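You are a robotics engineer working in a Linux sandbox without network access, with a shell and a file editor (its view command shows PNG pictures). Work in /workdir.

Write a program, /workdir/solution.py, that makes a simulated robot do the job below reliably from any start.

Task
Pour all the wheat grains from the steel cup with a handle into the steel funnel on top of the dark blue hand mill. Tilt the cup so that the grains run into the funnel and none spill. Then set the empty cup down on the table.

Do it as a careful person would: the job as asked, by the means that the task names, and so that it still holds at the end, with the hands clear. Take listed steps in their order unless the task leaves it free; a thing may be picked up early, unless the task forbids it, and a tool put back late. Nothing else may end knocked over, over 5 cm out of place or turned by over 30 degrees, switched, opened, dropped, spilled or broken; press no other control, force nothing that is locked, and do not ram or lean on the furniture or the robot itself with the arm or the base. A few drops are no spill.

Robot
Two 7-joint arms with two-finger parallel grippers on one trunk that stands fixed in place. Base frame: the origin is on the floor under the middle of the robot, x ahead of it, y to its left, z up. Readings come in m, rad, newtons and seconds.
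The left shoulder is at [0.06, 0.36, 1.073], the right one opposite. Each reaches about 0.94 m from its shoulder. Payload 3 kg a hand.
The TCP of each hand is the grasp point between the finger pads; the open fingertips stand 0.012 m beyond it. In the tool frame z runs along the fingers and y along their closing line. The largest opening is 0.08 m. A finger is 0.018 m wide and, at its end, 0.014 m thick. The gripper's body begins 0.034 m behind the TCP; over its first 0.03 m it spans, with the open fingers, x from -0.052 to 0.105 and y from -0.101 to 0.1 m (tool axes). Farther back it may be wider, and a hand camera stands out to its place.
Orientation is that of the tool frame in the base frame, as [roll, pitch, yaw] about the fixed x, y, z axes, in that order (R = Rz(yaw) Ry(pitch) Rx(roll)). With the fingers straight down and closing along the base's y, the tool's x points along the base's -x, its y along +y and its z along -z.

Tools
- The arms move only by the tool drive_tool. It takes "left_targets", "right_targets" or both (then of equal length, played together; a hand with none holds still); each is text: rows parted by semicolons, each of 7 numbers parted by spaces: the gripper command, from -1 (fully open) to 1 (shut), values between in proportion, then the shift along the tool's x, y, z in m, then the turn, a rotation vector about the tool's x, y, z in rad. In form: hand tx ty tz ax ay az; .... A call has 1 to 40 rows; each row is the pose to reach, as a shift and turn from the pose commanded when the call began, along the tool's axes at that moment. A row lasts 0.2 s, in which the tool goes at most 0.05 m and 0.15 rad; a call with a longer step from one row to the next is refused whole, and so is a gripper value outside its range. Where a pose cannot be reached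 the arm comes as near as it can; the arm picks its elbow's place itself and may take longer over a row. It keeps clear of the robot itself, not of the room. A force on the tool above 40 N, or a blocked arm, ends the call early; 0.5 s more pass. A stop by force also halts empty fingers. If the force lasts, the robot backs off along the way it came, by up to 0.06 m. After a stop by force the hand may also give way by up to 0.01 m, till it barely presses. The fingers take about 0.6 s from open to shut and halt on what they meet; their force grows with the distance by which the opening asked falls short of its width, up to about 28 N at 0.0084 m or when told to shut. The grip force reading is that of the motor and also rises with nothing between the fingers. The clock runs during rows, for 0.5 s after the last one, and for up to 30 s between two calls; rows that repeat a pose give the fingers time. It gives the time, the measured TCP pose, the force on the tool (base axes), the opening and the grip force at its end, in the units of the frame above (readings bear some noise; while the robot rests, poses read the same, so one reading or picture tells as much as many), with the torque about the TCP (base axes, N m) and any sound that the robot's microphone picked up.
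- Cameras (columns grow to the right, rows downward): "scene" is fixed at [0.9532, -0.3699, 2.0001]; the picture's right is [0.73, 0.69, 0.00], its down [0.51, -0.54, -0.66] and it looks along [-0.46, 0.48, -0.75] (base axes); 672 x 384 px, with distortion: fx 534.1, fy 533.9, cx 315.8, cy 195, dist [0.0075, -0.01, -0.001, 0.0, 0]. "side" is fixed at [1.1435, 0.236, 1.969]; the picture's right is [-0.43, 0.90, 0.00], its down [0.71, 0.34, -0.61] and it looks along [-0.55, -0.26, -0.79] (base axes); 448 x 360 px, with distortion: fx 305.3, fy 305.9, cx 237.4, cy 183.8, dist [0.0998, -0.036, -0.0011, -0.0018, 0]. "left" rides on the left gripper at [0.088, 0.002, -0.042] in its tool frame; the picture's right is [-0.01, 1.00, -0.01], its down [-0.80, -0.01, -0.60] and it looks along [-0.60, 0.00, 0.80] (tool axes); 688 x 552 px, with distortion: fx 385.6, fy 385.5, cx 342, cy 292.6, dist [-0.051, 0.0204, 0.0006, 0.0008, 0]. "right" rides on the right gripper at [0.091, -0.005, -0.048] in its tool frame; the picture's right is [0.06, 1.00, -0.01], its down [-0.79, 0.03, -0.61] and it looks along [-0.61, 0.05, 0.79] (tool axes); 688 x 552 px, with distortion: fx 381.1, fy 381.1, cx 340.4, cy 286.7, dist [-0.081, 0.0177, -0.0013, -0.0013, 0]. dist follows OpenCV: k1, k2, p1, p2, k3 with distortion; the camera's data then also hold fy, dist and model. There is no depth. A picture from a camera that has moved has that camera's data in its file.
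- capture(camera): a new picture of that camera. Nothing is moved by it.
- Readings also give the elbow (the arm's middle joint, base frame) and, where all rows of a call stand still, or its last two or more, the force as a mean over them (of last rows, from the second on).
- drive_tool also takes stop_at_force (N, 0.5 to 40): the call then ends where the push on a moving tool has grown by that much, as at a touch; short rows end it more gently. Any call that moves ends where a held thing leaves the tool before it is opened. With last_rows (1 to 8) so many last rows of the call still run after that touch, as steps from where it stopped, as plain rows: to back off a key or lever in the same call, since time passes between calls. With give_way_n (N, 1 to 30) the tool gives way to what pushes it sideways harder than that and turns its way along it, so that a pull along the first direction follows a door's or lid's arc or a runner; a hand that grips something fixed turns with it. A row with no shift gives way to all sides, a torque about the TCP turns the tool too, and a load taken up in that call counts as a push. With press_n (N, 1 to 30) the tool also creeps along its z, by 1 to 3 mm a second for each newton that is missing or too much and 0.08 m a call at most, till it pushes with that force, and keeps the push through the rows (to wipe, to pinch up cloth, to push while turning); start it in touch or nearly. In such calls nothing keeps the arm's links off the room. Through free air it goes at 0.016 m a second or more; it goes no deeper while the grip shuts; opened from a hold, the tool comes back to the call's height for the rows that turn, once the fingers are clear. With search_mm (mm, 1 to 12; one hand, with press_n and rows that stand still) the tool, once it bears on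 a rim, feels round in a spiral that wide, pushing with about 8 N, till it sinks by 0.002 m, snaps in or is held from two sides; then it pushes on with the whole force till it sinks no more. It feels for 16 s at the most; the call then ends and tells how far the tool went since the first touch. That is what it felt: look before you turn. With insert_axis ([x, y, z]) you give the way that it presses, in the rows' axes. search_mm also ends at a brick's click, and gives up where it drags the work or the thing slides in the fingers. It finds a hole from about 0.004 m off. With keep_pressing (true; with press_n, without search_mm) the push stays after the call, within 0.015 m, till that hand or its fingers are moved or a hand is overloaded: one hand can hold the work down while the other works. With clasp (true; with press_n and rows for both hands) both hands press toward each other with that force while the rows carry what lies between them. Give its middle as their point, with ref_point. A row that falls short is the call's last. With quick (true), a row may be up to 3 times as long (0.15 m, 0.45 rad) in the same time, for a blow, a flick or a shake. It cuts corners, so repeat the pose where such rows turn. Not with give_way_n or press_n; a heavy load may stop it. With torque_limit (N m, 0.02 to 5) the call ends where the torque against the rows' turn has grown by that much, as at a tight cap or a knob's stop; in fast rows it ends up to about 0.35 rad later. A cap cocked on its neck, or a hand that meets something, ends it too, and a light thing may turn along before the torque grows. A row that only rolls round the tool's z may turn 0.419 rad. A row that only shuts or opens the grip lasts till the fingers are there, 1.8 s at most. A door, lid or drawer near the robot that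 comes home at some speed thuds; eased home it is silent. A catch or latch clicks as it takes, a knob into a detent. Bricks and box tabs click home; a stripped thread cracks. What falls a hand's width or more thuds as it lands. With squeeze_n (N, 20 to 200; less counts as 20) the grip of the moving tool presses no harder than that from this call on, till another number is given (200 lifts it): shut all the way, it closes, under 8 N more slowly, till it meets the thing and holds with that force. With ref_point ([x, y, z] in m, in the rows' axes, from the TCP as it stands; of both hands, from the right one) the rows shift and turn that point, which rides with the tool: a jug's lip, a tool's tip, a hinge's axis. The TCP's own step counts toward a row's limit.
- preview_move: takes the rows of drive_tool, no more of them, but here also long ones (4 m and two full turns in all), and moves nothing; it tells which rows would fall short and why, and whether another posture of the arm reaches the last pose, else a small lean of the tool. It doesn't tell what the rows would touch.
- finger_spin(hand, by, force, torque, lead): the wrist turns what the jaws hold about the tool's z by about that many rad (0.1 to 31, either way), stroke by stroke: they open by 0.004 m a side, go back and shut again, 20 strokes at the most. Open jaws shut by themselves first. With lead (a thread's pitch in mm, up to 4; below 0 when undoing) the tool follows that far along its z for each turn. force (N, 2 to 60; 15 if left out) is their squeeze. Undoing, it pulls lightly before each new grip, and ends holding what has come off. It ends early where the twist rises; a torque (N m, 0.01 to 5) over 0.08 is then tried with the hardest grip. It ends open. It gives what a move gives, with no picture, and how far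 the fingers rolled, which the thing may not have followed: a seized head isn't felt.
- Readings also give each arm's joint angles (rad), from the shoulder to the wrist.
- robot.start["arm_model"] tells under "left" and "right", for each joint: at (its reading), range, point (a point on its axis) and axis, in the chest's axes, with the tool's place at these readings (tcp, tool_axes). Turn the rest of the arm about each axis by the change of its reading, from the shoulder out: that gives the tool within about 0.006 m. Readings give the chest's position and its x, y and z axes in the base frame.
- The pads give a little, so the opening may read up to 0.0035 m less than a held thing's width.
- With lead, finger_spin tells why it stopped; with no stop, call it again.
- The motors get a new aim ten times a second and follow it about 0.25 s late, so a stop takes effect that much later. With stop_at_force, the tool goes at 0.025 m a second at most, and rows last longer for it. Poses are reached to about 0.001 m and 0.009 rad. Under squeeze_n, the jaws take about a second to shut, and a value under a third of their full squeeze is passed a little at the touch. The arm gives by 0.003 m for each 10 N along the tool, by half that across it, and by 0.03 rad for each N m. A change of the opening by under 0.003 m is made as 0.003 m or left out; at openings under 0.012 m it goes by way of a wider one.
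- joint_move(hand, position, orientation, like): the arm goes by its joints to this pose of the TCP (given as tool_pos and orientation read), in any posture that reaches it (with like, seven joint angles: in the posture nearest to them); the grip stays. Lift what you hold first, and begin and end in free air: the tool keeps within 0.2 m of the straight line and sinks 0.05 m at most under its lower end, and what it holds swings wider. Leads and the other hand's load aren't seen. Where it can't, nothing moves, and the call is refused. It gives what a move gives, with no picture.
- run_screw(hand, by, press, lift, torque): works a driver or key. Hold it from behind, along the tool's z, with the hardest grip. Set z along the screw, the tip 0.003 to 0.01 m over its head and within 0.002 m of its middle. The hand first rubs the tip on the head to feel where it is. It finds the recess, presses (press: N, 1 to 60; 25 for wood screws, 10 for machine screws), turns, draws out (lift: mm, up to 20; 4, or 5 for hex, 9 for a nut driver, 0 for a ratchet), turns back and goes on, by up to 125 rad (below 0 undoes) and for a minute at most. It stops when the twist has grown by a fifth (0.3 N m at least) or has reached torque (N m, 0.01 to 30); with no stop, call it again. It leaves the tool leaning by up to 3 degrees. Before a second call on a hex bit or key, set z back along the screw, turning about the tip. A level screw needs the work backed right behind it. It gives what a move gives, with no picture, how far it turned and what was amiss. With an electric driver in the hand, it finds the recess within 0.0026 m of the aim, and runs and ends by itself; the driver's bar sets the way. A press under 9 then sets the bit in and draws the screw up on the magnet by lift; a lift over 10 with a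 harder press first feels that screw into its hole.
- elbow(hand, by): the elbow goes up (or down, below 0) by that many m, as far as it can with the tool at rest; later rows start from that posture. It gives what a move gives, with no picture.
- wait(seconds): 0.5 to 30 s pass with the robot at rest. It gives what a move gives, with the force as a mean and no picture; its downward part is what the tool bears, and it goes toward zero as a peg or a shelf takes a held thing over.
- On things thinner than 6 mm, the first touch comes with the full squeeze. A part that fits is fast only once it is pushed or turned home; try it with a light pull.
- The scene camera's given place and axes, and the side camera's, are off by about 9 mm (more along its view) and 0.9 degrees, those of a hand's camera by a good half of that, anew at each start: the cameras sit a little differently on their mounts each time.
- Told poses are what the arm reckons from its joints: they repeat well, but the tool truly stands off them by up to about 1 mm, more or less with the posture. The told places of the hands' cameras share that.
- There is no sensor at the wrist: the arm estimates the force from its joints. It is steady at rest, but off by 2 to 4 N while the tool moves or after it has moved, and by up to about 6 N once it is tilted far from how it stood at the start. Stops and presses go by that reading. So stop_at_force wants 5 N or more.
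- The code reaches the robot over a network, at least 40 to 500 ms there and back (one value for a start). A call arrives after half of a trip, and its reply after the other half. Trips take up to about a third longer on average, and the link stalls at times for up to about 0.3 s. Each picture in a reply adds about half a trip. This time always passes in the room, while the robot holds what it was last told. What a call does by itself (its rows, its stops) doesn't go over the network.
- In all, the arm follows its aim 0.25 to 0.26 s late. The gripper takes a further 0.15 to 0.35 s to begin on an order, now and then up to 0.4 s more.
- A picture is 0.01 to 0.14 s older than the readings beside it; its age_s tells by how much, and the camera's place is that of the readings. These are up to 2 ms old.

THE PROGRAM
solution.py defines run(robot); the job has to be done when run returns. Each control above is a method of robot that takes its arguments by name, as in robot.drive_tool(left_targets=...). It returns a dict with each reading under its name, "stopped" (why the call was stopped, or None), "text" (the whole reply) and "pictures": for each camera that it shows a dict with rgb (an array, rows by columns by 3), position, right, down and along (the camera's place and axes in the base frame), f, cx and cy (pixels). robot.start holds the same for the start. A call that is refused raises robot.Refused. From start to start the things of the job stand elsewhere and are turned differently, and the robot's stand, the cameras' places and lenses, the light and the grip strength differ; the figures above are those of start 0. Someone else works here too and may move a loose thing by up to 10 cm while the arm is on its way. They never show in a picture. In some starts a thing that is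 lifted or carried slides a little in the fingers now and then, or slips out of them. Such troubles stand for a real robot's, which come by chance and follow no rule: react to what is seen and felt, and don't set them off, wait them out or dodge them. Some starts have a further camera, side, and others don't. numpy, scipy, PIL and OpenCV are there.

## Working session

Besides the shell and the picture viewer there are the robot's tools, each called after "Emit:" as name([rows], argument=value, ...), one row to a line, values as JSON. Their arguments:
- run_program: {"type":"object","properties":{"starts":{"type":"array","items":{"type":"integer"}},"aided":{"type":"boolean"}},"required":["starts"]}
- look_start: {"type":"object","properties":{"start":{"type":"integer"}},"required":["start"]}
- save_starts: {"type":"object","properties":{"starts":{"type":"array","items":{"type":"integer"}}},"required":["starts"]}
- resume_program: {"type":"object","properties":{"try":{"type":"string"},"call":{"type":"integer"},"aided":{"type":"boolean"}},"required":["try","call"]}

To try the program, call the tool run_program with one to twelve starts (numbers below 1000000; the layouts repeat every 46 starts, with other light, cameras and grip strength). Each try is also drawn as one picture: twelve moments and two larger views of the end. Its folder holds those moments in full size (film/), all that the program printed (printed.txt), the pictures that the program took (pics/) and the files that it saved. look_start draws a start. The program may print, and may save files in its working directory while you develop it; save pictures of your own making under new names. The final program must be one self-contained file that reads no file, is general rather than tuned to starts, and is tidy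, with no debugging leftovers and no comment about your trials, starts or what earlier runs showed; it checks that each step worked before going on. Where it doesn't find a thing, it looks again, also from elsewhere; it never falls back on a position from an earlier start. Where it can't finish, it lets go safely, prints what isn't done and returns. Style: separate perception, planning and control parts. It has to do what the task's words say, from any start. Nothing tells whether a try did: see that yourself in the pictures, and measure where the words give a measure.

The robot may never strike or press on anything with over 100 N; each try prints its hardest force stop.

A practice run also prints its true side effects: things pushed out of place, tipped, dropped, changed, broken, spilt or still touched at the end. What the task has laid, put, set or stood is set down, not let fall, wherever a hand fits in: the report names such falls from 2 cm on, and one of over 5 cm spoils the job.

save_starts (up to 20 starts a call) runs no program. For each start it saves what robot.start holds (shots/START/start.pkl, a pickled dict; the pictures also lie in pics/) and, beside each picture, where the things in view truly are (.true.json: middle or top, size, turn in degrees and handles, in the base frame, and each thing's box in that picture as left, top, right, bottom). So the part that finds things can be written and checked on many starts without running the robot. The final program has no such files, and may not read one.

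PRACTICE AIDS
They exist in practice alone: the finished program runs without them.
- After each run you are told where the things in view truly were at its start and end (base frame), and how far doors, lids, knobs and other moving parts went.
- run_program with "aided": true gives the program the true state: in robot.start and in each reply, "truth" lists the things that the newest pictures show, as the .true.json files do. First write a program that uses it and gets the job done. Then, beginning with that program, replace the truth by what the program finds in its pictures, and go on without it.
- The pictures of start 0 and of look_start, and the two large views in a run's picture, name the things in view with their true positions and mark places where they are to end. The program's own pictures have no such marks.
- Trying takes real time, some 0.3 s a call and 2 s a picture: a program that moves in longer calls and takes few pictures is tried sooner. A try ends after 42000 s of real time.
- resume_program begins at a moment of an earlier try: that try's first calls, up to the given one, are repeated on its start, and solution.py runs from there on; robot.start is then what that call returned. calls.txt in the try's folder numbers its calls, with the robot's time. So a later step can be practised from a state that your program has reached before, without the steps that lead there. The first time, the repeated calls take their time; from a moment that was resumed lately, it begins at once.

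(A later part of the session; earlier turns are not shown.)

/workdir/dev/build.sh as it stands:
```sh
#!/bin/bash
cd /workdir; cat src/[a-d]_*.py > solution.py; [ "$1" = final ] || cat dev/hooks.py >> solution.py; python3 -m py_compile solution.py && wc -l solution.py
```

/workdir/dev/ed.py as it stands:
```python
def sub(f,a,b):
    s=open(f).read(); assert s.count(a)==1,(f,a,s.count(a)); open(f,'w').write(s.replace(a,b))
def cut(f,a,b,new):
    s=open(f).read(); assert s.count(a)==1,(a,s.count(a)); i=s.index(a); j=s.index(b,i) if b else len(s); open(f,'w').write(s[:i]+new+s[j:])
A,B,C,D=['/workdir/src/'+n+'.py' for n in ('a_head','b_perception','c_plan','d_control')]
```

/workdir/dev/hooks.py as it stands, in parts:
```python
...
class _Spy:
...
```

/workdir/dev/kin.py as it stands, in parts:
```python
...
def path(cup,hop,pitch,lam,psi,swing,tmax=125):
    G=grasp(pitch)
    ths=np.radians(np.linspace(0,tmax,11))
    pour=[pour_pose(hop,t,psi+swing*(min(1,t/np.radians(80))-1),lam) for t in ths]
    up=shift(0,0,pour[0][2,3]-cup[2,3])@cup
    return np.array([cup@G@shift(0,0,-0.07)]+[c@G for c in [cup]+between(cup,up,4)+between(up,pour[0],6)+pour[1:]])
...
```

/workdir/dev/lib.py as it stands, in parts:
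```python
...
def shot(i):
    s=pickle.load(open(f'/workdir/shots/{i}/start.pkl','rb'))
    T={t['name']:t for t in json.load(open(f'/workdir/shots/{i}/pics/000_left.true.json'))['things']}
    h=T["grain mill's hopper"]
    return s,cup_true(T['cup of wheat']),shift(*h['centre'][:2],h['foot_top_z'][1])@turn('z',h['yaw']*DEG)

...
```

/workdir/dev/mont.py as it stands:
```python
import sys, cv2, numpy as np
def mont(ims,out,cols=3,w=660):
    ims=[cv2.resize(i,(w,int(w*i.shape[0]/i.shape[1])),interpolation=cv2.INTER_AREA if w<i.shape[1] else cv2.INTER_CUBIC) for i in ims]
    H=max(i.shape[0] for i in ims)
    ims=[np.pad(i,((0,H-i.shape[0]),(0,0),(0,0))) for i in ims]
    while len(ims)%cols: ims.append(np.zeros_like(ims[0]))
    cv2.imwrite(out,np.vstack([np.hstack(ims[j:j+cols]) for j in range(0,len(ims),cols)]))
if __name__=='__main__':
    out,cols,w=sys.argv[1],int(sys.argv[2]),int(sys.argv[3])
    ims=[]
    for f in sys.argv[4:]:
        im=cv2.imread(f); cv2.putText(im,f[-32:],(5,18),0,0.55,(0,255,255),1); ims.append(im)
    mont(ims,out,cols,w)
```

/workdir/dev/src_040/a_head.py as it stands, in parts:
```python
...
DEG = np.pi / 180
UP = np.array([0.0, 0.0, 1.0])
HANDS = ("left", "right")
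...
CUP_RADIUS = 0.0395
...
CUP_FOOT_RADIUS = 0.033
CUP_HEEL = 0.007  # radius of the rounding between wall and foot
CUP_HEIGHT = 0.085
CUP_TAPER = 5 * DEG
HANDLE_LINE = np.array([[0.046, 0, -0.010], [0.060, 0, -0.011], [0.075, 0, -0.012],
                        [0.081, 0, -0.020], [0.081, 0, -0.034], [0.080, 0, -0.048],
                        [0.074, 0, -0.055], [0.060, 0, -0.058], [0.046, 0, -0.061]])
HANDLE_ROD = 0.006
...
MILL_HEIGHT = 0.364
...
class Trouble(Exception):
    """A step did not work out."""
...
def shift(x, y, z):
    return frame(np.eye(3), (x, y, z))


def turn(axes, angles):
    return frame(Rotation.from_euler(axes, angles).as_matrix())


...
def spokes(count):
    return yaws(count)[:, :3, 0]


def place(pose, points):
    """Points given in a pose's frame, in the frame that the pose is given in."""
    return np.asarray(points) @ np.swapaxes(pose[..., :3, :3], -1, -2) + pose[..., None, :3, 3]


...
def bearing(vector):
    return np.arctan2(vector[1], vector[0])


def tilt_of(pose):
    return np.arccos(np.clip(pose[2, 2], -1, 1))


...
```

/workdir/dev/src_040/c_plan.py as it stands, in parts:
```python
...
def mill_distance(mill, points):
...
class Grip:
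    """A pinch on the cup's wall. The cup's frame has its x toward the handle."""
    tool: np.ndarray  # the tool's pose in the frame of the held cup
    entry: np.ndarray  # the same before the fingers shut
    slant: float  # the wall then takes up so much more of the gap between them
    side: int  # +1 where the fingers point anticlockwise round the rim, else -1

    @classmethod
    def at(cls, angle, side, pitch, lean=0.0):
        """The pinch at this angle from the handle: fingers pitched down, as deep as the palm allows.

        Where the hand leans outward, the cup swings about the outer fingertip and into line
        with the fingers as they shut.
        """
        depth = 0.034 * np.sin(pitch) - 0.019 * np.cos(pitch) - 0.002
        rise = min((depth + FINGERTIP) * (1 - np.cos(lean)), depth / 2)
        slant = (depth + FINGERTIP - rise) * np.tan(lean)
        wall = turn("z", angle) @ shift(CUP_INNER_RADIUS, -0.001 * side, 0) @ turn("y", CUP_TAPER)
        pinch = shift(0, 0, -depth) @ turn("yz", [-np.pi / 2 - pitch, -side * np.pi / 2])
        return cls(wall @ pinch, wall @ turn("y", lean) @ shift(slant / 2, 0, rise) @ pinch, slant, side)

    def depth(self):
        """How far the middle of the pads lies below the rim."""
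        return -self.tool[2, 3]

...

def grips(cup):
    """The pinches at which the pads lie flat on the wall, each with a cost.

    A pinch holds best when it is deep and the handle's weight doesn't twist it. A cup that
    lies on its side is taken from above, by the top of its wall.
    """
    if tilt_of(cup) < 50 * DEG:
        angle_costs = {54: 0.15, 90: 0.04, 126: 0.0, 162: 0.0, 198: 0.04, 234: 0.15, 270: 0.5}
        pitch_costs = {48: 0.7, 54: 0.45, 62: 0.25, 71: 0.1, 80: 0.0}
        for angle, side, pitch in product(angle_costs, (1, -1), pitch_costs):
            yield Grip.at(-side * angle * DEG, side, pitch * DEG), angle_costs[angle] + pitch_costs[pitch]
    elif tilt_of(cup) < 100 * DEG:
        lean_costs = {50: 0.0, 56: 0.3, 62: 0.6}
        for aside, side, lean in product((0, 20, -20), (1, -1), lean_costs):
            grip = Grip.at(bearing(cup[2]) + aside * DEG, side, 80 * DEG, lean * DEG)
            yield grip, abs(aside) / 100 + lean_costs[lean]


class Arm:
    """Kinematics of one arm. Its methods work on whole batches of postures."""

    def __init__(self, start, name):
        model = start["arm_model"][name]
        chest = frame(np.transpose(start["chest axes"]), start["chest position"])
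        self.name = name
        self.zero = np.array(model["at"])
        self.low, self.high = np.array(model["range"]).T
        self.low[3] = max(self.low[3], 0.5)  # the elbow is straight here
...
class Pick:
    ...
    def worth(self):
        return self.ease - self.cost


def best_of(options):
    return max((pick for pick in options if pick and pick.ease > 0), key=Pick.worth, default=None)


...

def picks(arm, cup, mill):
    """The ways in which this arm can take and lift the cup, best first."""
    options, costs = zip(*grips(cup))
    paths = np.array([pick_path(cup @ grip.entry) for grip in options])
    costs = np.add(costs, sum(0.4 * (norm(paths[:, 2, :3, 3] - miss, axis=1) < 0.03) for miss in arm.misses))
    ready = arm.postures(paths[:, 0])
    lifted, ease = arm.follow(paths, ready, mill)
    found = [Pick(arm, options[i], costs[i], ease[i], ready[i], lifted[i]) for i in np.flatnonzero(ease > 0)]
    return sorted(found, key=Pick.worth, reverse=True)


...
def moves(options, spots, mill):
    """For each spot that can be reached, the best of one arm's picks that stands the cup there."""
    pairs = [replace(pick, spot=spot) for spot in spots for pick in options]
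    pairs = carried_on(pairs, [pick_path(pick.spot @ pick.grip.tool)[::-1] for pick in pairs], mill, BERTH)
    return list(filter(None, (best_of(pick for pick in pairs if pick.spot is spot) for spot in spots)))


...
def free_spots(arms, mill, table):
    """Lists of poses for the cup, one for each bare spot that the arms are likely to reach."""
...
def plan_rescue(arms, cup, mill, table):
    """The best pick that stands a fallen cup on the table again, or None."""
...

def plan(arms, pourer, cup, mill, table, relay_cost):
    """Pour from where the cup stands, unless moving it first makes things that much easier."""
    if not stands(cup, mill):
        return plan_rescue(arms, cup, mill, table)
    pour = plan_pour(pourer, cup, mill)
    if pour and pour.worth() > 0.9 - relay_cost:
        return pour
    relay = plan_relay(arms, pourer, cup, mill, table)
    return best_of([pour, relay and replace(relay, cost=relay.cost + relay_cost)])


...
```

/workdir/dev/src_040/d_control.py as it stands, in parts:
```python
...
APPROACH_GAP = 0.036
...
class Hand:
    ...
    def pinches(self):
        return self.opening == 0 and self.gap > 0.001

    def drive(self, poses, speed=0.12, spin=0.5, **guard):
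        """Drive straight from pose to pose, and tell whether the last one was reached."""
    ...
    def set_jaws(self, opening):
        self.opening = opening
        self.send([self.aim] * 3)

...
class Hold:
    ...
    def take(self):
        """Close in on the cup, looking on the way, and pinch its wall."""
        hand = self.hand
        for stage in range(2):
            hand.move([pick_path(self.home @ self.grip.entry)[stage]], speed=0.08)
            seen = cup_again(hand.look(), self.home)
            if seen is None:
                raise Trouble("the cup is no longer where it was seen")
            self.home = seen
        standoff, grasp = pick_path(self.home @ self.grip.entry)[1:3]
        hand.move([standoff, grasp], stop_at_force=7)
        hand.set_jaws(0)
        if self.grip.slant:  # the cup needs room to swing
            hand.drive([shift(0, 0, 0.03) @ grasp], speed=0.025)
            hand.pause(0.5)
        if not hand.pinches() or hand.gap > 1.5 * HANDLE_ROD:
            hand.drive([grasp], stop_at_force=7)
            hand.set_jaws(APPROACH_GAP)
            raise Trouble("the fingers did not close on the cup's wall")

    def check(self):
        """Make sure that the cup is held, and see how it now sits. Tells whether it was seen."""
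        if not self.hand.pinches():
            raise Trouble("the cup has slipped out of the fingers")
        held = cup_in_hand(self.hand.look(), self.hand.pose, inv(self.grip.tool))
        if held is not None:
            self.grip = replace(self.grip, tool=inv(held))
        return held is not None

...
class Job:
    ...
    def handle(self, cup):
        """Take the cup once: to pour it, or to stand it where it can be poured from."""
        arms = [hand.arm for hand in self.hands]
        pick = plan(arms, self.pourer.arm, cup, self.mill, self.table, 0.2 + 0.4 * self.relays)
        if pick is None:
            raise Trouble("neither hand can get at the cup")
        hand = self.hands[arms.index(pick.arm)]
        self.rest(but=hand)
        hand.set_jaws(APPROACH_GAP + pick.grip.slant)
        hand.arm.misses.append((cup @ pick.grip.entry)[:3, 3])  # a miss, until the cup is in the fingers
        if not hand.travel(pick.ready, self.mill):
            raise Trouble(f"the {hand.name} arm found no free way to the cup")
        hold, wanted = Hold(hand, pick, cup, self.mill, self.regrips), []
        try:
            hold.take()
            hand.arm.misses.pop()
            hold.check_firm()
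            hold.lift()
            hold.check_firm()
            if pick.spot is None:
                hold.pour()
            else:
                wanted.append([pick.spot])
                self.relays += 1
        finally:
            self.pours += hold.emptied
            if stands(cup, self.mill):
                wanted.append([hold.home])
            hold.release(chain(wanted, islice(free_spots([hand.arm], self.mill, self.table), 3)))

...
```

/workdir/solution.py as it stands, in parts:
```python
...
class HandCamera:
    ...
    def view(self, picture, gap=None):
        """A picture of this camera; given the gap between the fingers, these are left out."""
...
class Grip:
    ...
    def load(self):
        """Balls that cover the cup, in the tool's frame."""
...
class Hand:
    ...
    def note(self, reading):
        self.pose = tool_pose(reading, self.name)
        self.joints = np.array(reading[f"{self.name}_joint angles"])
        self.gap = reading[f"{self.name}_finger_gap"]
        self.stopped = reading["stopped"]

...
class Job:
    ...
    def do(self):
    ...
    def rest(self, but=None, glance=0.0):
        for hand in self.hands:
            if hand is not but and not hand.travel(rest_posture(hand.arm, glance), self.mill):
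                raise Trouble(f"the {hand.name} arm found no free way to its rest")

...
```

View /workdir/viz/end041.png

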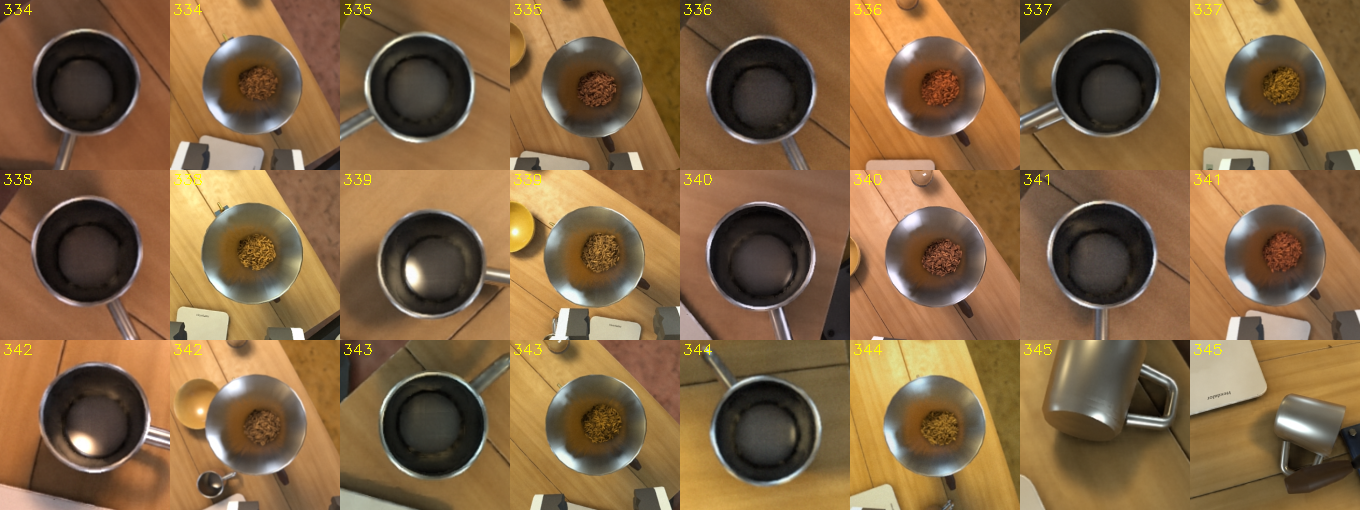

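```bash
cd /workdir; cat dev/t_drops.py; for r in 020 021 022 023 024 025 026 027 028 029 030 031 032 033 034 035 036 038; do python3 dev/t_drops.py $r 2>/dev/null | cut -c1-220; done; ls runs | sed 's/_.*//' | uniq -c | tr '\n' ' '
```

```text
import glob,re,os,pickle,sys
for d in sorted(sum((glob.glob(f'/workdir/runs/{r}_start*') for r in sys.argv[1:]),[])):
    if not os.path.exists(d+'/log.txt'): continue
    L=open(d+'/log.txt').read().split('\n'); skip=0
    for i,l in enumerate(L):
        if 'thud' in l and i>skip:
            skip=i+6; pos=re.search(r'\[.*?\]',l).group(0)
            n=[int(x.split()[2]) for x in L[i:i+60] if 'SEE' in x and 'locate_' in x]
            if not n: continue
            t=pickle.load(open(glob.glob(d+'/rec/%03d_*'%n[0])[0],'rb'))[3] or []
            c=[(x['centre'],x['tilt']) for x in t if 'wheat' in x['name']]
            p=[x[12:30] for x in L[i:] if 'PLAN' in x]
            print(d[-12:],pos,c,p[:1],open(d+'/printed.txt').read().strip().split('\n')[-1][:34])
022_start120 [0.42  0.041 1.014] [([0.425, -0.077, 0.878], 85)] ['left ease 0.41 cos'] Not done: the cup was not found on
022_start120 [ 0.366 -0.063  0.989] [([0.296, -0.156, 0.033], 180)] [] Not done: the cup was not found on
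022_start122 [ 0.485 -0.07   1.152] [([0.467, 0.442, 0.027], 85)] [] Not done: the cup was not found on
022_start125 [ 0.493 -0.036  1.097] [([0.549, -0.154, 0.887], 85)] ['None'] Not done: the cup was not seen sta
/023_start49 [ 0.604 -0.294  1.298] [([0.484, -0.155, 0.032], 85)] [] Not done: the cup was not found on
/023_start54 [0.527 0.111 1.068] [([0.552, 0.086, 0.899], 0)] [] The wheat is in the funnel and the
/023_start57 [ 0.565 -0.214  1.348] [([0.627, -0.022, 0.902], 0)] [] The wheat is in the funnel and the
/025_start54 [0.607 0.016 1.057] [([0.532, -0.043, 0.889], 71)] ['right ease 1.00 co'] The wheat is in the funnel and the
/025_start56 [ 0.443 -0.125  1.001] [([0.474, -0.183, 0.901], 0)] [] The wheat is in the funnel and the
/025_start64 [ 0.559 -0.161  1.278] [([0.722, 0.02, 0.879], 85)] ['None'] Not done: the cup was not seen sta
/026_start51 [ 0.491 -0.093  1.067] [([0.503, -0.148, 0.904], 0)] ['left ease 1.00 cos'] The wheat is in the funnel and the
/026_start51 [0.586 0.347 1.072] [([0.531, 0.366, 0.904], 0)] ['left ease 1.00 cos'] The wheat is in the funnel and the
/026_start51 [0.494 0.48  1.071] [([0.472, 0.39, 0.889], 85)] ['left ease 1.00 cos'] The wheat is in the funnel and the
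/026_start51 [0.509 0.408 1.069] [([0.506, 0.457, 0.904], 0)] [] The wheat is in the funnel and the
/026_start54 [0.523 0.138 1.064] [([0.539, 0.192, 0.899], 0)] ['right ease 1.00 co'] Not done: neither hand can get at 
/026_start54 [0.372 0.244 1.025] [([0.302, 0.349, 0.883], 85)] ['None'] Not done: neither hand can get at 
/026_start56 [ 0.418 -0.157  1.065] [([0.48, -0.075, 0.885], 85)] ['right ease 1.00 co'] The wheat is in the funnel and the
/026_start56 [0.491 0.406 1.066] [([0.536, 0.518, 0.885], 85)] ['left ease 1.00 cos'] The wheat is in the funnel and the
/026_start56 [ 0.586 -0.034  1.065] [([0.557, -0.077, 0.901], 0)] ['left ease 1.00 cos'] The wheat is in the funnel and the
/026_start56 [0.493 0.423 1.07 ] [([0.543, 0.363, 0.898], 30)] ['left ease 1.00 cos'] The wheat is in the funnel and the
/026_start57 [0.585 0.084 1.067] [([0.573, 0.14, 0.902], 0)] ['right ease 1.00 co'] The wheat is in the funnel and the
/026_start57 [0.367 0.147 1.065] [([0.378, 0.203, 0.902], 0)] ['right ease 1.00 co'] The wheat is in the funnel and the
/026_start57 [0.507 0.264 1.065] [([0.527, 0.211, 0.902], 0)] ['left ease 1.00 cos'] The wheat is in the funnel and the
/026_start57 [0.339 0.16  1.065] [([0.393, 0.169, 0.902], 0)] [] The wheat is in the funnel and the
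/026_start64 [0.577 0.339 1.057] [([0.521, 0.358, 0.894], 0)] ['left ease 1.00 cos'] Not done: the cup was not found on
/026_start64 [ 0.453 -0.     1.058] [([0.447, -0.049, 0.894], 0)] ['left ease 1.00 cos'] Not done: the cup was not found on
/026_start64 [0.515 0.372 1.056] [([0.626, 0.336, 0.879], 85)] ['left ease 1.00 cos'] Not done: the cup was not found on
/026_start64 [0.466 0.402 1.056] [([0.483, 1.155, 0.019], 85)] [] Not done: the cup was not found on
/028_start51 [ 0.499 -0.157  1.068] [([0.517, -0.104, 0.904], 0)] ['left ease 1.00 cos'] The wheat is in the funnel and the
/028_start51 [0.574 0.325 1.072] [([0.532, 0.364, 0.904], 0)] ['left ease 1.00 cos'] The wheat is in the funnel and the
/028_start51 [0.443 0.504 1.07 ] [([0.515, 0.402, 0.889], 85)] ['left ease 1.00 cos'] The wheat is in the funnel and the
/028_start51 [0.472 0.421 1.069] [([0.515, 0.322, 0.889], 85)] ['left ease 1.00 cos'] The wheat is in the funnel and the
/028_start52 [0.55  0.39  1.063] [([0.46, 0.311, 0.89], 69)] ['right ease 1.00 co'] Not done: neither hand can get at 
/028_start52 [ 0.438 -0.117  1.065] [([0.399, -0.19, 0.883], 85)] ['left ease 1.00 cos'] Not done: neither hand can get at 
/028_start54 [0.602 0.11  1.062] [([0.515, 0.083, 0.888], 85)] ['right ease 1.00 co'] Not done: neither hand can get at 
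/028_start54 [0.439 0.271 1.061] [([0.377, 0.28, 0.883], 85)] ['right ease 1.00 co'] Not done: neither hand can get at 
/028_start54 [0.53  0.128 1.064] [([0.668, 0.113, 0.883], 85)] ['None'] Not done: neither hand can get at 
/028_start56 [ 0.531 -0.244  1.286] [([0.522, -0.215, 0.885], 85)] ['None'] Not done: neither hand can get at 
/028_start57 [ 0.617 -0.006  1.067] [([0.603, -0.057, 0.902], 0)] ['right ease 1.00 co'] The wheat is in the funnel and the
/028_start57 [0.373 0.251 1.063] [([0.483, 0.309, 0.886], 85)] ['left ease 1.00 cos'] The wheat is in the funnel and the
/028_start57 [0.584 0.032 1.064] [([0.616, 0.002, 0.902], 0)] ['right ease 1.00 co'] The wheat is in the funnel and the
/028_start57 [0.445 0.237 1.067] [([0.464, 0.183, 0.902], 0)] [] The wheat is in the funnel and the
/028_start64 [0.549 0.421 1.057] [([0.659, 0.36, 0.879], 85)] ['left ease 1.00 cos'] The wheat is in the funnel and the
/028_start64 [ 0.423 -0.061  1.054] [([0.461, -0.044, 0.894], 0)] ['left ease 1.00 cos'] The wheat is in the funnel and the
/028_start64 [0.483 0.347 1.057] [([0.576, 0.436, 0.879], 85)] ['left ease 1.00 cos'] The wheat is in the funnel and the
/028_start64 [0.628 0.244 1.056] [([0.565, 0.364, 0.879], 85)] ['left ease 1.00 cos'] The wheat is in the funnel and the
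030_start146 [0.408 0.212 1.027] [([0.378, 0.213, 0.899], 0)] [] The wheat is in the funnel and the
030_start148 [ 0.54  -0.173  1.22 ] [([0.526, -0.307, 0.885], 85)] ['right ease 1.00 co'] The wheat is in the funnel and the
031_start151 [ 0.552 -0.147  1.229] [([0.598, -0.214, 0.024], 85)] [] Not done: the cup was not found on
038_start188 [ 0.413 -0.133  1.294] [([0.302, 0.397, 0.018], 85)] [] Not done: the cup was not found on
/038_start86 [0.276 0.876 1.032] [([0.387, 0.914, 0.894], 85)] [] Not done: the cup was not found on
      1 003       2 004       6 005       4 006       3 007       2 008       2 009       5 010       6 011      12 012      12 013       1 014      12 015      12 016      12 017      12 018      12 019      12 020      12 021      12 022       8 023       6 024       6 025       6 026       6 027       6 028       1 029      12 030      12 031      12 036      12 037       6 038       2 039      12 040      12 041 
```

```bash
cd /workdir; ls dev | tr '\n' ' '; nproc; cat > dev/t_body.py <<'EOF'
from lib import *
import lib
from multiprocessing import Pool
def body(cup):
    for side, lean in product((1,-1),(-15,0,20,40)):
        tool = turn("z", bearing(cup[2])) @ shift(0.004,0,-0.071) @ turn("y", (lean-90)*DEG) @ turn("z",(1-side)*np.pi/2)
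        yield Grip(tool,tool,0,side), abs(lean)/100
pinch=lib.grips
def one(k):
    rng=np.random.default_rng(k); s,_,mill=shot(k%46); arms=[Arm(s,n) for n in HANDS]
    while True:
        p=place(mill,[[rng.uniform(-0.32,0.05),rng.uniform(-0.08,0.5),0.036-MILL_HEIGHT]])[0]
        cup=shift(*p)@turn('z',rng.uniform(0,6.28))@turn('y',85*DEG)@shift(0,0,0.0425)@turn('z',rng.choice([-1,1])*65*DEG)
        pts=place(cup,np.r_[CUP_RADIUS*spokes(12),CUP_FOOT_RADIUS*spokes(12)-CUP_HEIGHT*UP,HANDLE_LINE])
        if mill_distance(mill,pts).min()>0 and mill_distance(mill,p[None])[0]>0.035: break
    lib.grips=pinch; a=best_of(sum((picks(arm,cup,mill) for arm in arms),[]))
    lib.grips=body; b=best_of(sum((picks(arm,cup,mill) for arm in arms),[]))
    return (a.worth() if a else np.nan, b.worth() if b else np.nan, mill_distance(mill,p[None])[0])
if __name__=='__main__':
    c=shift(0,0,0)@turn('y',85*DEG)
    for g,_ in list(body(c))[:4]: print((c@g.tool)[:3,2].round(2),(c@g.tool)[:3,1].round(2),(c@g.tool)[:3,3].round(3))
    R=np.array(Pool(4).map(one,range(400)))
    A,B=np.isfinite(R[:,0]),np.isfinite(R[:,1])
    print('pinch',A.mean(),'body',B.mean(),'either',(A|B).mean())
    n=R[:,2]<0.15; print('near',n.mean(),'pinch',A[n].mean(),'either',(A|B)[n].mean())
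    print('poor pinch', (R[:,0]<0.3).mean(), 'of these body>0.6', (R[R[:,0]<0.3,1]>0.6).mean())
EOF
OMP_NUM_THREADS=1 timeout 550 dev/py dev/t_body.py
```

```text
base.py build.sh cam.py dig2.py digest.py drv.py ed.py final_037.py final_040.py final_candidate.py fing.py fing2.py geo.py hooks.py kin.py lib.py lip.py mont.py n_fall.py n_fit.py overview.py py reach.py show.py solution_009.py src_009 src_016 src_020 src_022 src_028 src_031 src_036 src_038 src_040 t_86.py t_all.py t_area.py t_cal.py t_cal2.py t_coarse.py t_drops.py t_eval.py t_fall.py t_fall2.py t_grain.py t_hand.py t_model.py t_neg.py t_plan.py t_rect.py t_resc2.py t_resc3.py t_rescue.py t_side.py t_side2.py t_sw3.py t_sw4.py t_swing.py t_swing2.py t_yaw.py unused.py v_drop.py v_end.py v_end2.py v_fall.py v_fall2.py v_fit.py v_path.py v_prof.py v_rim.py x_drop.py x_drop2.py x_grip.py x_grip2.py x_grip3.py x_grip4.py x_lay.py x_pinch.py x_stat.py x_stat3.py 2
[-0.17 -0.   -0.98] [-0. -1.  0.] [-0.071  0.    -0.002]
[ 0.09 -0.   -1.  ] [-0. -1.  0.] [-0.071  0.    -0.002]
[ 0.42 -0.   -0.91] [-0. -1.  0.] [-0.071  0.    -0.002]
[ 0.71 -0.   -0.71] [-0. -1.  0.] [-0.071  0.    -0.002]multiprocessing.pool.RemoteTraceback: 
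"""
Traceback (most recent call last):
  File "/workdir/dev/t_body.py", line 10, in one
    rng=np.random.default_rng(k); s,_,mill=shot(k%46); arms=[Arm(s,n) for n in HANDS]
                                           ~~~~^^^^^^
  File "/workdir/dev/lib.py", line 9, in shot
    s=pickle.load(open(f'/workdir/shots/{i}/start.pkl','rb'))
                  ~~~~^^^^^^^^^^^^^^^^^^^^^^^^^^^^^^^^^^^^^^
FileNotFoundError: [Errno 2] No such file or directory: '/workdir/shots/34/start.pkl'
"""

The above exception was the direct cause of the following exception:

Traceback (most recent call last):
  File "/workdir/dev/t_body.py", line 22, in <module>
    R=np.array(Pool(4).map(one,range(400)))
               ~~~~~~~~~~~^^^^^^^^^^^^^^^^
FileNotFoundError: [Errno 2] No such file or directory: '/workdir/shots/34/start.pkl'
```

```bash
cd /workdir; sed -i 's/shot(k%46)/shot(k%33)/; s/Pool(4)/Pool(2)/' dev/t_body.py; OMP_NUM_THREADS=1 timeout 550 dev/py dev/t_body.py | tail -3; cat dev/x_lay.py; cat dev/x_pinch.py | head -60
```

```text
pinch 0.875 body 0.925 either 0.98
near 0.26 pinch 0.6730769230769231 either 0.9230769230769231
poor pinch 0.0675 of these body>0.6 0.7407407407407407


_pour=Hold.pour; _sd=Hold.set_down; _S['lays']=None
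def _pd(self):
    _pour(self); _S['lays']=0
Hold.pour=_pd
def _lay(self,choices):
    if _S['lays'] is None or _S['lays']>=4 or self.cup()[2,3]<self.home[2,3]+0.06: return _sd(self,choices)
    rng=np.random.default_rng(); hand=self.hand; P,M=_S['job'].table
    spots=list(islice(free_spots([hand.arm],self.mill,(P,(M-0.02)*(P[:,0]<0.62))),4))
    move=next(filter(None,(best_of(moves(self.options(),spots[i][rng.integers(3)::3],self.mill)) for i in rng.permutation(len(spots)))),None)
    if not move: _log('LAY nomove',len(spots))
    if not move or not self.carry(move.way): return _sd(self,choices)
    self.check(); _S['lays']+=1; _log('LAY here')
    hand.drive([shift(0,0,0.04)@hand.aim]); hand.set_jaws(0.016); hand.pause(1)
Hold.set_down=_lay
_do=Job.do
def _do2(self):
    _S['job']=self; return _do(self)
Job.do=_do2
_st=stands
def stands(cup,mill): return _st(cup,mill) and (_S['lays'] is None or _S['lays']>=4 or _S['t']>600)


def _grip(angle, side, lean, f, pitch=80*DEG):
    depth = 0.034 * np.sin(pitch) - 0.019 * np.cos(pitch) - 0.002
    reach = depth + FINGERTIP; rise = f*reach*(1-np.cos(lean)); slant=(reach-rise)*np.tan(lean)
    wall = turn("z", angle) @ shift(CUP_INNER_RADIUS, -0.001 * side, 0) @ turn("y", CUP_TAPER)
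    pinch = shift(0, 0, -depth) @ turn("yz", [-np.pi / 2 - pitch, -side * np.pi / 2])
    return Grip(wall @ pinch, wall @ turn("y", lean) @ shift(slant / 2, 0, rise) @ pinch, slant, side)
def _lay(hand,hold,mill):
    c=hold.cup(); h=bearing(-(hand.pose[:3,3]-c[:3,3])) if tilt_of(c)<15*DEG else bearing(c[:3,2])
    R=turn('z',h)@turn('y',58*DEG-tilt_of(c))@turn('z',-h)@frame(c[:3,:3])
    g=shift(*_S['mid'][:2],table_height(mill)+0.052)@R@shift(0,0,0.0425)@hold.grip.tool
    hand.drive([shift(0,0,0.04)@g,g],speed=0.06); hand.set_jaws(0.08); hand.drive([g@shift(0,0,-0.07),shift(0,0,0.1)@g@shift(0,0,-0.07)],speed=0.06)
def run(robot):
    robot=_Spy(robot); job=Job(robot); job.do(); mill=job.mill; rng=np.random.default_rng(); out=open('res.txt','w')
    arms=[h.arm for h in job.hands]; P,M=job.table; _S['mid']=P[(M.clip(0,0.13)-0.1*norm(P[:,:2]-[0.5,0.15],axis=1)-(P[:,0]>0.62)).argmax()]
    CF=CONFIGS; order=rng.permutation(len(CF)); k=0; g0=grips
    for n in range(COUNT):
        cup,_=job.find_cup(); lying=tilt_of(cup)>50*DEG
        lean,f,ramp=CF[order[k%len(CF)]]
        globals()['grips']=(lambda c:[(_grip(bearing(c[2]),s,lean*DEG,f),0) for s in (1,-1)]) if lying else (lambda c:[(Grip.at(a*DEG,s,80*DEG),0.3*(c@turn('z',a*DEG))[0,0]*-1) for a in (90,-90) for s in (1,-1)])
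        pick=best_of(sum((picks(a,cup,mill) for a in arms),[]))
        if pick is None: print('nopick',lean,file=out,flush=True); k+=1; continue
        hand=job.hands[arms.index(pick.arm)]; job.rest(but=hand); hand.set_jaws(min(0.08,APPROACH_GAP+pick.grip.slant)); hand.travel(pick.ready,mill)
        hold=Hold(hand,pick,cup,mill,0); path=pick_path(cup@pick.grip.entry); hand.drive(path[:2]); hand.drive(path[2:3],stop_at_force=7)
        if ramp and lying:
            N=12; up=hand.aim[2,:3]*ramp; rows=[[1-2*hand.opening*(1-s)/0.08,*(up*max(0,(s-0.4)/0.6)),0,0,0] for s in np.arange(1,N+1)/N]
            r=robot.drive_tool(**{hand.name+'_targets':'; '.join(' '.join('%.5f'%v for v in row) for row in rows)}); hand.note(r); hand.opening=0; hand.aim=hand.pose if hand.stopped else shift(0,0,ramp)@hand.aim
        else: hand.set_jaws(0)
        g1=hand.gap; hand.drive([shift(0,0,0.03)@hand.aim]*3,speed=0.025); g2=hand.gap; seen=hand.pinches() and hold.check()
        if lying:
            k+=1; print('lean',lean,'f',f,'ramp',ramp,'tilt0 %d'%(tilt_of(cup)/DEG),'gaps %.1f %.1f'%(g1*1000,g2*1000),'seen',seen,'depth %.0f'%(hold.grip.depth()*1000),'rot %.0f'%(apart(hold.grip.tool,pick.grip.tool)[1]/DEG),'n',_S['n'],file=out,flush=True)
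        if hand.pinches(): hold.lift(); _lay(hand,hold,mill)
        else: hand.set_jaws(0.05); hand.drive([shift(0,0,0.1)@hand.aim])
CONFIGS=[(50,1,0),(50,0.6,0),(62,0.7,0),(50,0.6,0.02),(62,0.7,0.02),(42,0.6,0)]; COUNT=9
```

```bash
cd /workdir; cat > /tmp/e.py <<'EOF'
import sys; sys.path.insert(0,'/workdir/dev')
from ed import *
sub(C,'''    """A pinch on the cup's wall. The cup's frame has its x toward the handle."""''',
      '''    """A pinch on the cup's wall, or a grip across its foot. The cup's frame has its x toward the handle."""''')
sub(C,'''    side: int  # +1 where the fingers point anticlockwise round the rim, else -1
''','''    side: int  # +1 where the fingers point anticlockwise round the rim, else -1
    span: float = 0.0  # of the cup's foot, if the fingers lie on both sides of it
''')
sub(C,'''    def depth(self):
''','''    @classmethod
    def astride(cls, angle, side, lean):
        """The grip across the foot, from this angle to the handle and with the hand leaning off the mouth."""
        tool = (turn("z", angle) @ shift(0.003, 0, 2 * CUP_HEEL - CUP_HEIGHT)
                @ turn("zy", [(1 - side) * np.pi / 2, lean - np.pi / 2]))
        return cls(tool, tool, 0.0, side, 2 * CUP_FOOT_RADIUS)

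    def depth(self):
''')
sub(C,'''def grips(cup):''','''def wall_grips(cup):''')
sub(C,'''class Arm:
''','''def foot_grips(cup):
    """The grips from above on a cup that lies on its side, each with a cost."""
    if 50 * DEG <= tilt_of(cup) < 100 * DEG:
        for side, lean in product((1, -1), (15, 30, 45)):
            yield Grip.astride(bearing(cup[2]), side, lean * DEG), 0.6 + lean / 200


class Arm:
''')
sub(C,'''def picks(arm, cup, mill):''','''def picks(arm, cup, mill, grips=wall_grips):''')
sub(C,'''def plan(arms, pourer''','''def plan_turn(arms, cup, mill, table):
    """The best pick that takes a fallen cup by its foot and lays it where its rim is in reach, or None."""
    lying = (shift(0, 0, (CUP_RADIUS + CUP_FOOT_RADIUS) / 2 - CUP_HEIGHT)
             @ turn("zy", [np.pi - bearing(cup[2]), np.pi / 2 - CUP_TAPER]) @ shift(0, 0, CUP_HEIGHT / 2))
    found = []
    for arm in arms:
        options = picks(arm, cup, mill, foot_grips)
        for spots in islice(free_spots([arm], mill, table), 2):
            for move in moves(options, [spot @ lying for spot in spots], mill):
                pinch = best_of(picks(arm, move.spot, mill))
                found.append(pinch and replace(move, cost=move.cost + 1 - pinch.worth()))
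    return best_of(found)


def plan(arms, pourer''')
sub(C,'''        return plan_rescue(arms, cup, mill, table)
''','''        return best_of([plan_rescue(arms, cup, mill, table), plan_turn(arms, cup, mill, table)])
''')
sub(D,'''        """Close in on the cup, looking on the way, and pinch its wall."""''','''        """Close in on the cup, looking on the way, and shut the fingers on it."""''')
sub(D,'''        if not hand.pinches() or hand.gap > 1.5 * HANDLE_ROD:
            hand.drive([grasp], stop_at_force=7)
            hand.set_jaws(APPROACH_GAP)
''','''        if not hand.pinches() or abs(hand.gap - self.grip.span) > 1.5 * HANDLE_ROD:
            hand.drive([grasp], stop_at_force=7)
            hand.set_jaws(APPROACH_GAP + self.grip.span)
''')
sub(D,'''            raise Trouble("the cup has slipped out of the fingers")
''','''            raise Trouble("the cup has slipped out of the fingers")
        if self.grip.span:  # the gap between the fingers shows it well enough
            return True
''')
sub(D,'''        hand.set_jaws(APPROACH_GAP)
        if hand.aim''','''        hand.set_jaws(APPROACH_GAP + self.grip.span)
        if hand.aim''')
sub(D,'''APPROACH_GAP + pick.grip.slant)''','''APPROACH_GAP + pick.grip.slant + pick.grip.span)''')
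EOF
python3 /tmp/e.py && dev/build.sh; grep -n "grips" src/*.py | grep -v regrips; ls runs/041_start345/pics | head -12
```

```text
1362 solution.py
src/c_plan.py:113:def wall_grips(cup):
src/c_plan.py:131:def foot_grips(cup):
src/c_plan.py:132:    """The grips from above on a cup that lies on its side, each with a cost."""
src/c_plan.py:273:def picks(arm, cup, mill, grips=wall_grips):
src/c_plan.py:275:    options, costs = zip(*grips(cup))
src/c_plan.py:381:        options = picks(arm, cup, mill, foot_grips)
000_left.json
000_left.png
000_right.json
000_right.png
000_scene.json
000_scene.png
000_side.json
000_side.png
008_right.json
008_right.png
011_left.json
011_left.png
```

Emit:
save_starts(starts=[345])

```text
shots/345: start.pkl, pics/000_scene.true.json, pics/000_right.true.json, pics/000_left.true.json, pics/000_side.true.json
```

```bash
cd /workdir; cat > /tmp/e.py <<'EOF'
import sys; sys.path.insert(0,'/workdir/dev')
from ed import *
sub(C,'''    options, costs = zip(*grips(cup))
''','''    if not any(grips(cup)):
        return []
    options, costs = zip(*grips(cup))
''')
EOF
python3 /tmp/e.py; cat > dev/x_res.py <<'EOF'


def run(robot):
    import json
    s=_pk.load(open('/workdir/shots/345/start.pkl','rb')); now=robot.start; spy=_Spy(robot); spy.start=s
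    job=Job(spy)
    for h in job.hands: h.note(now); h.aim=h.pose; h.opening=h.gap
    def pic(n):
        c=json.load(open(f'/workdir/runs/041_start345/pics/{n}.json')); c['rgb']=cv2.imread(f'/workdir/runs/041_start345/pics/{n}.png')[:,:,::-1].copy(); return c
    T={t['name']:t for t in json.load(open('/workdir/shots/345/pics/000_left.true.json'))['things']}; h=T["grain mill's hopper"]
    job.mill=shift(*h['centre'][:2],h['foot_top_z'][1])@turn('z',h['yaw']*DEG); job.pourer=job.hands[1]; job.first_cup=shift(*T['cup of wheat']['centre'])
    job.first_views={0:[job.hands[0].camera.view(pic('011_left'),0.08),job.hands[1].camera.view(pic('012_right'),0.08)]}
    job.pours=1; job.find_mill=lambda:None
    try: job.do(); print('OK')
    except Trouble as t: print('FAIL',t)
    job.rest()
EOF
dev/build.sh; cat dev/x_res.py >> solution.py; ls runs/041_start345/pics | sed -n 11,16p
```

```text
1364 solution.py
011_left.json
011_left.png
013_right.json
013_right.png
016_left.json
016_left.png
```

Emit:
resume_program(try="041_start345", call=106, aided=true)

```text
start 345: the program crashed; ended at 199 s after 0 calls; force stops 0; side effects: wheat cup tipped; picture: runs/043_start345/film.png
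truly, at the start (base frame, m): cup of wheat middle [0.748, 0.383, 0.896], turned -37.0 degrees; grain mill's hopper middle [0.711, -0.083, 1.171], turned 4.0 degrees
truly, at the end (base frame, m): cup of wheat middle [0.579, -0.032, 0.881], turned -124.0 degrees; grain mill's hopper middle [0.711, -0.083, 1.171], turned 4.0 degrees
truly, parts that move: grain mill crank turns from 0 (shut) to 360 (open) degrees: 0 at the start, 0 to 1.4 on the way, 1.4 at the end; burr screw turns from 0 (shut) to 90 (open) degrees: 0 at the start, 0 to 0 on the way, 0 at the end; kitchen scale tare button slides from 0 (shut) to 2 (open) mm: -0 at the start, -0 to -0 on the way, -0 at the end; grain mill crank grip turns from 0 (shut) to 360 (open) degrees: 0 at the start, 0 to 5.1 on the way, 5.1 at the end
Traceback (most recent call last):
  File "solution.py", line 1376, in run
    job.first_views={0:[job.hands[0].camera.view(pic('011_left'),0.08),job.hands[1].camera.view(pic('012_right'),0.08)]}
                                                                                                ~~~^^^^^^^^^^^^^
  File "solution.py", line 1373, in pic
    c=json.load(open(f'/workdir/runs/041_start345/pics/{n}.json')); c['rgb']=cv2.imread(f'/workdir/runs/041_start345/pics/{n}.png')[:,:,::-1].copy(); return c
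                ~~~~^^^^^^^^^^^^^^^^^^^^^^^^^^^^^^^^^^^^^^^^^^^^^
FileNotFoundError: [Errno 2] No such file or directory: '/workdir/runs/041_start345/pics/012_right.json'
```

```bash
cd /workdir; sed -i "s/012_right/013_right/" dev/x_res.py; dev/build.sh; cat dev/x_res.py >> solution.py
```

```text
1364 solution.py
```

Emit:
resume_program(try="041_start345", call=106, aided=true)

```text
start 345: the program ran to its end; ended at 482 s after 124 calls; force stops 0; side effects: none; picture: runs/044_start345/film.png
truly, at the start (base frame, m): cup of wheat middle [0.748, 0.383, 0.896], turned -37.0 degrees; grain mill's hopper middle [0.711, -0.083, 1.171], turned 4.0 degrees
truly, at the end (base frame, m): cup of wheat middle [0.652, 0.201, 0.896], turned -30.0 degrees; grain mill's hopper middle [0.711, -0.083, 1.171], turned 4.0 degrees
truly, parts that move: grain mill crank turns from 0 (shut) to 360 (open) degrees: 1.4 at the start, 1.4 to 5.3 on the way, 5.3 at the end; grain mill crank grip turns from 0 (shut) to 360 (open) degrees: 5.1 at the start, -64.4 to 5.1 on the way, -64.4 at the end; kitchen scale tare button slides from 0 (shut) to 2 (open) mm: -0 at the start, -0 to -0 on the way, -0 at the end; burr screw turns from 0 (shut) to 90 (open) degrees: 0 at the start, 0 to 0 on the way, 0 at the end; table left south drawer slides from 0 (shut) to 288 (open) mm: 0 at the start, 0 to 0 on the way, 0 at the end
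While setting the cup down: the cup has slipped out of the fingers.
OK
```

```bash
cd /workdir; grep -v " joint " runs/044_start345/log.txt | sed 's/q \[.*\]  room/room/' | cut -c1-190
```

```text
   0.0 SEE 1 locate_cups [] true ([0.579, -0.032, 0.881], 85)
   0.0 SEE 2 locate_newcomers [array([ 0.545, -0.013,  0.893])] true ([0.579, -0.032, 0.881], 85)
 214.8 SEE 3 cup_pose yaw -124 true -124.0
 214.8 SEE 4 fallen_cup tilt 85.7 true 85 err [-2. -2. -3.]
 214.8 SEE 5 bare_table 
 214.8 PLAN left ease 0.31 cost 0.73 side -1 pitch -15 ang 247 spot [0.412 0.517 0.893]
 251.6 drive l [0.321 0.45  1.453] room 0.325 gap 0.0796 F [ 0.  0. -0.] 
 256.2 drive l [0.515 0.037 1.068] room 0.130 gap 0.0796 F [0. 0. 0.] 
 256.2 SEE 6 cup_again tilt 85.7 true 85 err [-3.  1.  1.]
 258.8 drive l [0.546 0.017 0.958] room 0.078 gap 0.0796 F [1. 0. 2.] 
 258.8 SEE 7 cup_again tilt 86.0 true 85 err [-3.  2.  0.]
 262.7 drive l [0.565 0.005 0.891] room 0.025 gap 0.0796 F [-1. -1.  1.] 
 264.3 drive l [0.565 0.005 0.891] room 0.025 gap 0.0656 F [-1. -1.  1.] 
 267.5 drive l [0.565 0.005 1.046] room 0.070 gap 0.0656 F [ 0.  0. -2.] 
 274.2 drive l [0.412 0.447 0.999] room 0.123 gap 0.0656 F [ 2. -3. -1.] 
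 278.0 drive l [0.412 0.447 0.92 ] room 0.056 gap 0.0656 F [ 1. -1.  1.] 
 281.4 drive l [0.412 0.447 0.892] room 0.027 gap 0.0656 F [ 1. -2.  2.] {'stopped': "stopped in row 14 (left hand): the force on the tool changed by as much as was asked; the commanded pose
 283.1 drive l [0.412 0.447 0.892] room 0.027 gap 0.0796 F [ 1. -2.  3.] 
 285.6 drive l [0.412 0.422 0.957] room 0.093 gap 0.0796 F [ 0. -0.  0.] 
 287.4 drive l [0.412 0.382 1.07 ] room 0.123 gap 0.0796 F [ 1. -1. -1.] 
 294.2 SEE 8 locate_cups [] true ([0.435, 0.479, 0.881], 85)
 294.2 SEE 9 locate_newcomers [array([0.38 , 0.487, 0.893]), array([ 0.615, -0.153,  0.893])] true ([0.435, 0.479, 0.881], 85)
 305.5 SEE 10 cup_pose yaw 0 true 2.0
 305.5 SEE 11 fallen_cup tilt 91.4 true 85 err [ 0. -4. -1.]
 305.5 SEE 12 bare_table 
 305.5 PLAN left ease 1.00 cost 0.03 side -1 pitch 79 ang 250 spot [0.56  0.411 0.938]
 337.2 drive l [0.444 0.407 1.046] room 0.173 gap 0.0666 F [ 2. -1.  1.] 
 342.7 drive l [0.445 0.609 1.073] room 0.193 gap 0.0666 F [-1. -0. -2.] 
 342.7 SEE 13 cup_again tilt 87.8 true 85 err [ 0. -2.  2.]
 345.4 drive l [0.426 0.534 0.983] room 0.109 gap 0.0666 F [-0.  0. -1.] 
 345.4 SEE 14 cup_again tilt 87.1 true 85 err [-1. -1.  1.]
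 349.4 drive l [0.414 0.497 0.926] room 0.052 gap 0.0666 F [-0.  0. -1.] 
 351.2 drive l [0.415 0.497 0.932] room 0.056 gap 0.0211 F [ 1. -5. 15.] 
 353.2 drive l [0.414 0.498 0.956] room 0.082 gap 0.0051 F [-0.  0. -4.] 
 354.3 wait r [ 0.319 -0.45   1.453] room 0.324 gap 0.036 F [-0. -1. -2.] 
 354.3 SEE 15 cup_in_hand tilt 42.5 true 42 err [-1. -2.  2.] rot [ 1.6 17.7  0.3] pos [-10.  -32.1 -30.5]
 356.9 drive l [0.413 0.498 1.046] room 0.169 gap 0.0051 F [-0.  0. -5.] 
 356.9 SEE 16 cup_in_hand tilt 42.2 true 42 err [-1. -2.  3.] rot [-0.5  0.4  0.1] pos [ -9.9 -32.3 -29.8]
 356.9 SEE 17 cup_in_hand tilt 41.9 true 42 err [-2. -2.  3.] rot [-0.2 -0.2  0. ] pos [ -9.7 -32.3 -29.8]
 361.7 drive l [0.519 0.402 1.02 ] room 0.180 gap 0.0 F [-1. -0. -0.] {'stopped': 'stopped in row 18 (left hand): the held thing left the tool; the commanded pose is now the measured one', '
 363.4 drive l [0.519 0.403 1.02 ] room 0.180 gap 0.036 F [-1.  0. -0.] 
 367.7 SEE 18 locate_cups [] true ([0.564, 0.413, 0.894], 30)
 367.7 SEE 19 locate_newcomers [array([0.52 , 0.417, 0.893]), array([ 0.605, -0.153,  0.893])] true ([0.564, 0.413, 0.894], 30)
 380.9 SEE 20 cup_pose yaw -5 true -4.0
 380.9 SEE 21 fallen_cup tilt 30.1 true 30 err [-2. -1. -1.]
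 380.9 SEE 22 bare_table 
 380.9 PLAN left ease 1.00 cost 0.02 side -1 pitch 79 ang 164 spot [0.64  0.139 0.938]
 412.2 drive l [0.62  0.397 1.046] room 0.173 gap 0.036 F [-0.  1. -0.] 
 416.8 drive l [0.585 0.372 1.105] room 0.233 gap 0.036 F [-0. -1.  1.] 
 416.8 SEE 23 cup_again tilt 29.8 true 30 err [-3. -0. -0.]
 419.4 drive l [0.544 0.406 0.998] room 0.140 gap 0.036 F [ 1. -1.  0.] 
 419.4 SEE 24 cup_again tilt 29.9 true 30 err [-2.  1. -1.]
 423.4 drive l [0.521 0.425 0.934] room 0.076 gap 0.036 F [ 1. -1.  1.] 
 425.1 drive l [0.521 0.425 0.934] room 0.076 gap 0.0031 F [ 0. -1.  1.] 
 425.1 SEE 25 cup_in_hand tilt 29.8 true 29 err [ 0.  1. -1.] rot [-0.1 -0.5 -0. ] pos [-33.2   8.7 -28. ]
 428.0 drive l [0.521 0.426 1.041] room 0.183 gap 0.0031 F [-0. -0. -2.] 
 428.0 SEE 26 cup_in_hand tilt 30.0 true 29 err [-0.  1. -1.] rot [0.1 0.2 0. ] pos [-33.3   8.7 -27.5]
 428.0 SEE 27 cup_in_hand tilt 30.2 true 29 err [-0.  1. -1.] rot [ 0.2 -0.   0. ] pos [-33.4   8.6 -27.6]
 433.7 drive l [0.616 0.163 1.02 ] room 0.124 gap 0.0031 F [-1.  1. -1.] 
 433.7 SEE 28 cup_in_hand tilt 0.4 true 1 err [ 1.  0. -1.] rot [-0.5 -0.1 -0.1] pos [-33.3   9.  -27.6]
 438.0 drive l [0.616 0.164 0.94 ] room 0.113 gap 0.0031 F [-0. -1.  1.] 
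 438.0 SEE 29 cup_in_hand tilt 0.5 true 1 err [ 0.  1. -1.] rot [-0.   0.5 -0. ] pos [-33.2   9.1 -27.4]
 440.3 drive l [0.616 0.164 0.933] room 0.106 gap 0.0027 F [ 1. -1.  0.] {'stopped': "stopped in row 6 (left hand): the force on the tool changed by as much as was asked; the commanded pose 
 440.3 SEE 30 cup_in_hand NONE
 443.0 drive l [0.615 0.163 1.021] room 0.124 gap 0.0027 F [ 0. -1. -2.] 
 443.0 SEE 31 cup_in_hand tilt 1.5 true 0 err [-2.  0. -4.] rot [ 1.2 -1.2  0.2] pos [-34.2  10.7  -3.1]
 446.3 drive l [0.606 0.241 1.045] room 0.187 gap 0.0027 F [ 0. -2. -0.] 
 446.3 SEE 32 cup_in_hand tilt 1.3 true 2 err [-0.  2. -1.] rot [-0.9  0.5 -0.2] pos [-34.3   8.4  -5.5]
 450.7 drive l [0.606 0.239 0.962] room 0.135 gap 0.0027 F [ 1.  0. -0.] 
 450.7 SEE 33 cup_in_hand tilt 0.1 true 0 err [-0.  2. -1.] rot [-0.  0. -0.] pos [-34.3   8.3  -5.4]
 454.8 drive l [0.606 0.239 0.933] room 0.105 gap 0.0027 F [ 1. -1.  1.] {'stopped': "stopped in row 15 (left hand): the force on the tool changed by as much as was asked; the commanded pose
 454.8 SEE 34 cup_in_hand tilt 0.1 true 0 err [-0.  2. -0.] rot [ 0.  -0.1  0. ] pos [-34.2   8.4  -5.2]
 456.8 drive l [0.606 0.239 0.933] room 0.105 gap 0.0357 F [ 1. -1.  1.] 
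 459.2 drive l [0.592 0.236 1.002] room 0.175 gap 0.0357 F [ 1. -1. -1.] 
 460.8 drive l [0.569 0.228 1.119] room 0.168 gap 0.0357 F [ 1. -0. -0.] 
 465.1 SEE 35 locate_cups [array([0.637, 0.218, 0.938])] true ([0.652, 0.201, 0.896], 0)
 465.1 SEE 36 locate_newcomers [array([0.63 , 0.207, 0.893]), array([ 0.61 , -0.153,  0.893])] true ([0.652, 0.201, 0.896], 0)
 468.0 SEE 37 find [0.63  0.213 0.936] cup err [-1.4 -0.2 -2.8]
 468.0 SEE 38 cup_pose yaw -30 true -30.0
 470.0 SEE 39 find [0.631 0.212 0.937] cup err [-0.6 -0.6 -1.8]
 470.0 SEE 40 cup_pose yaw -34 true -30.0
 470.0 SEE 41 bare_table 
 470.0 SEE 42 holds_grain False
 477.5 SEE 43 holds_grain True
```

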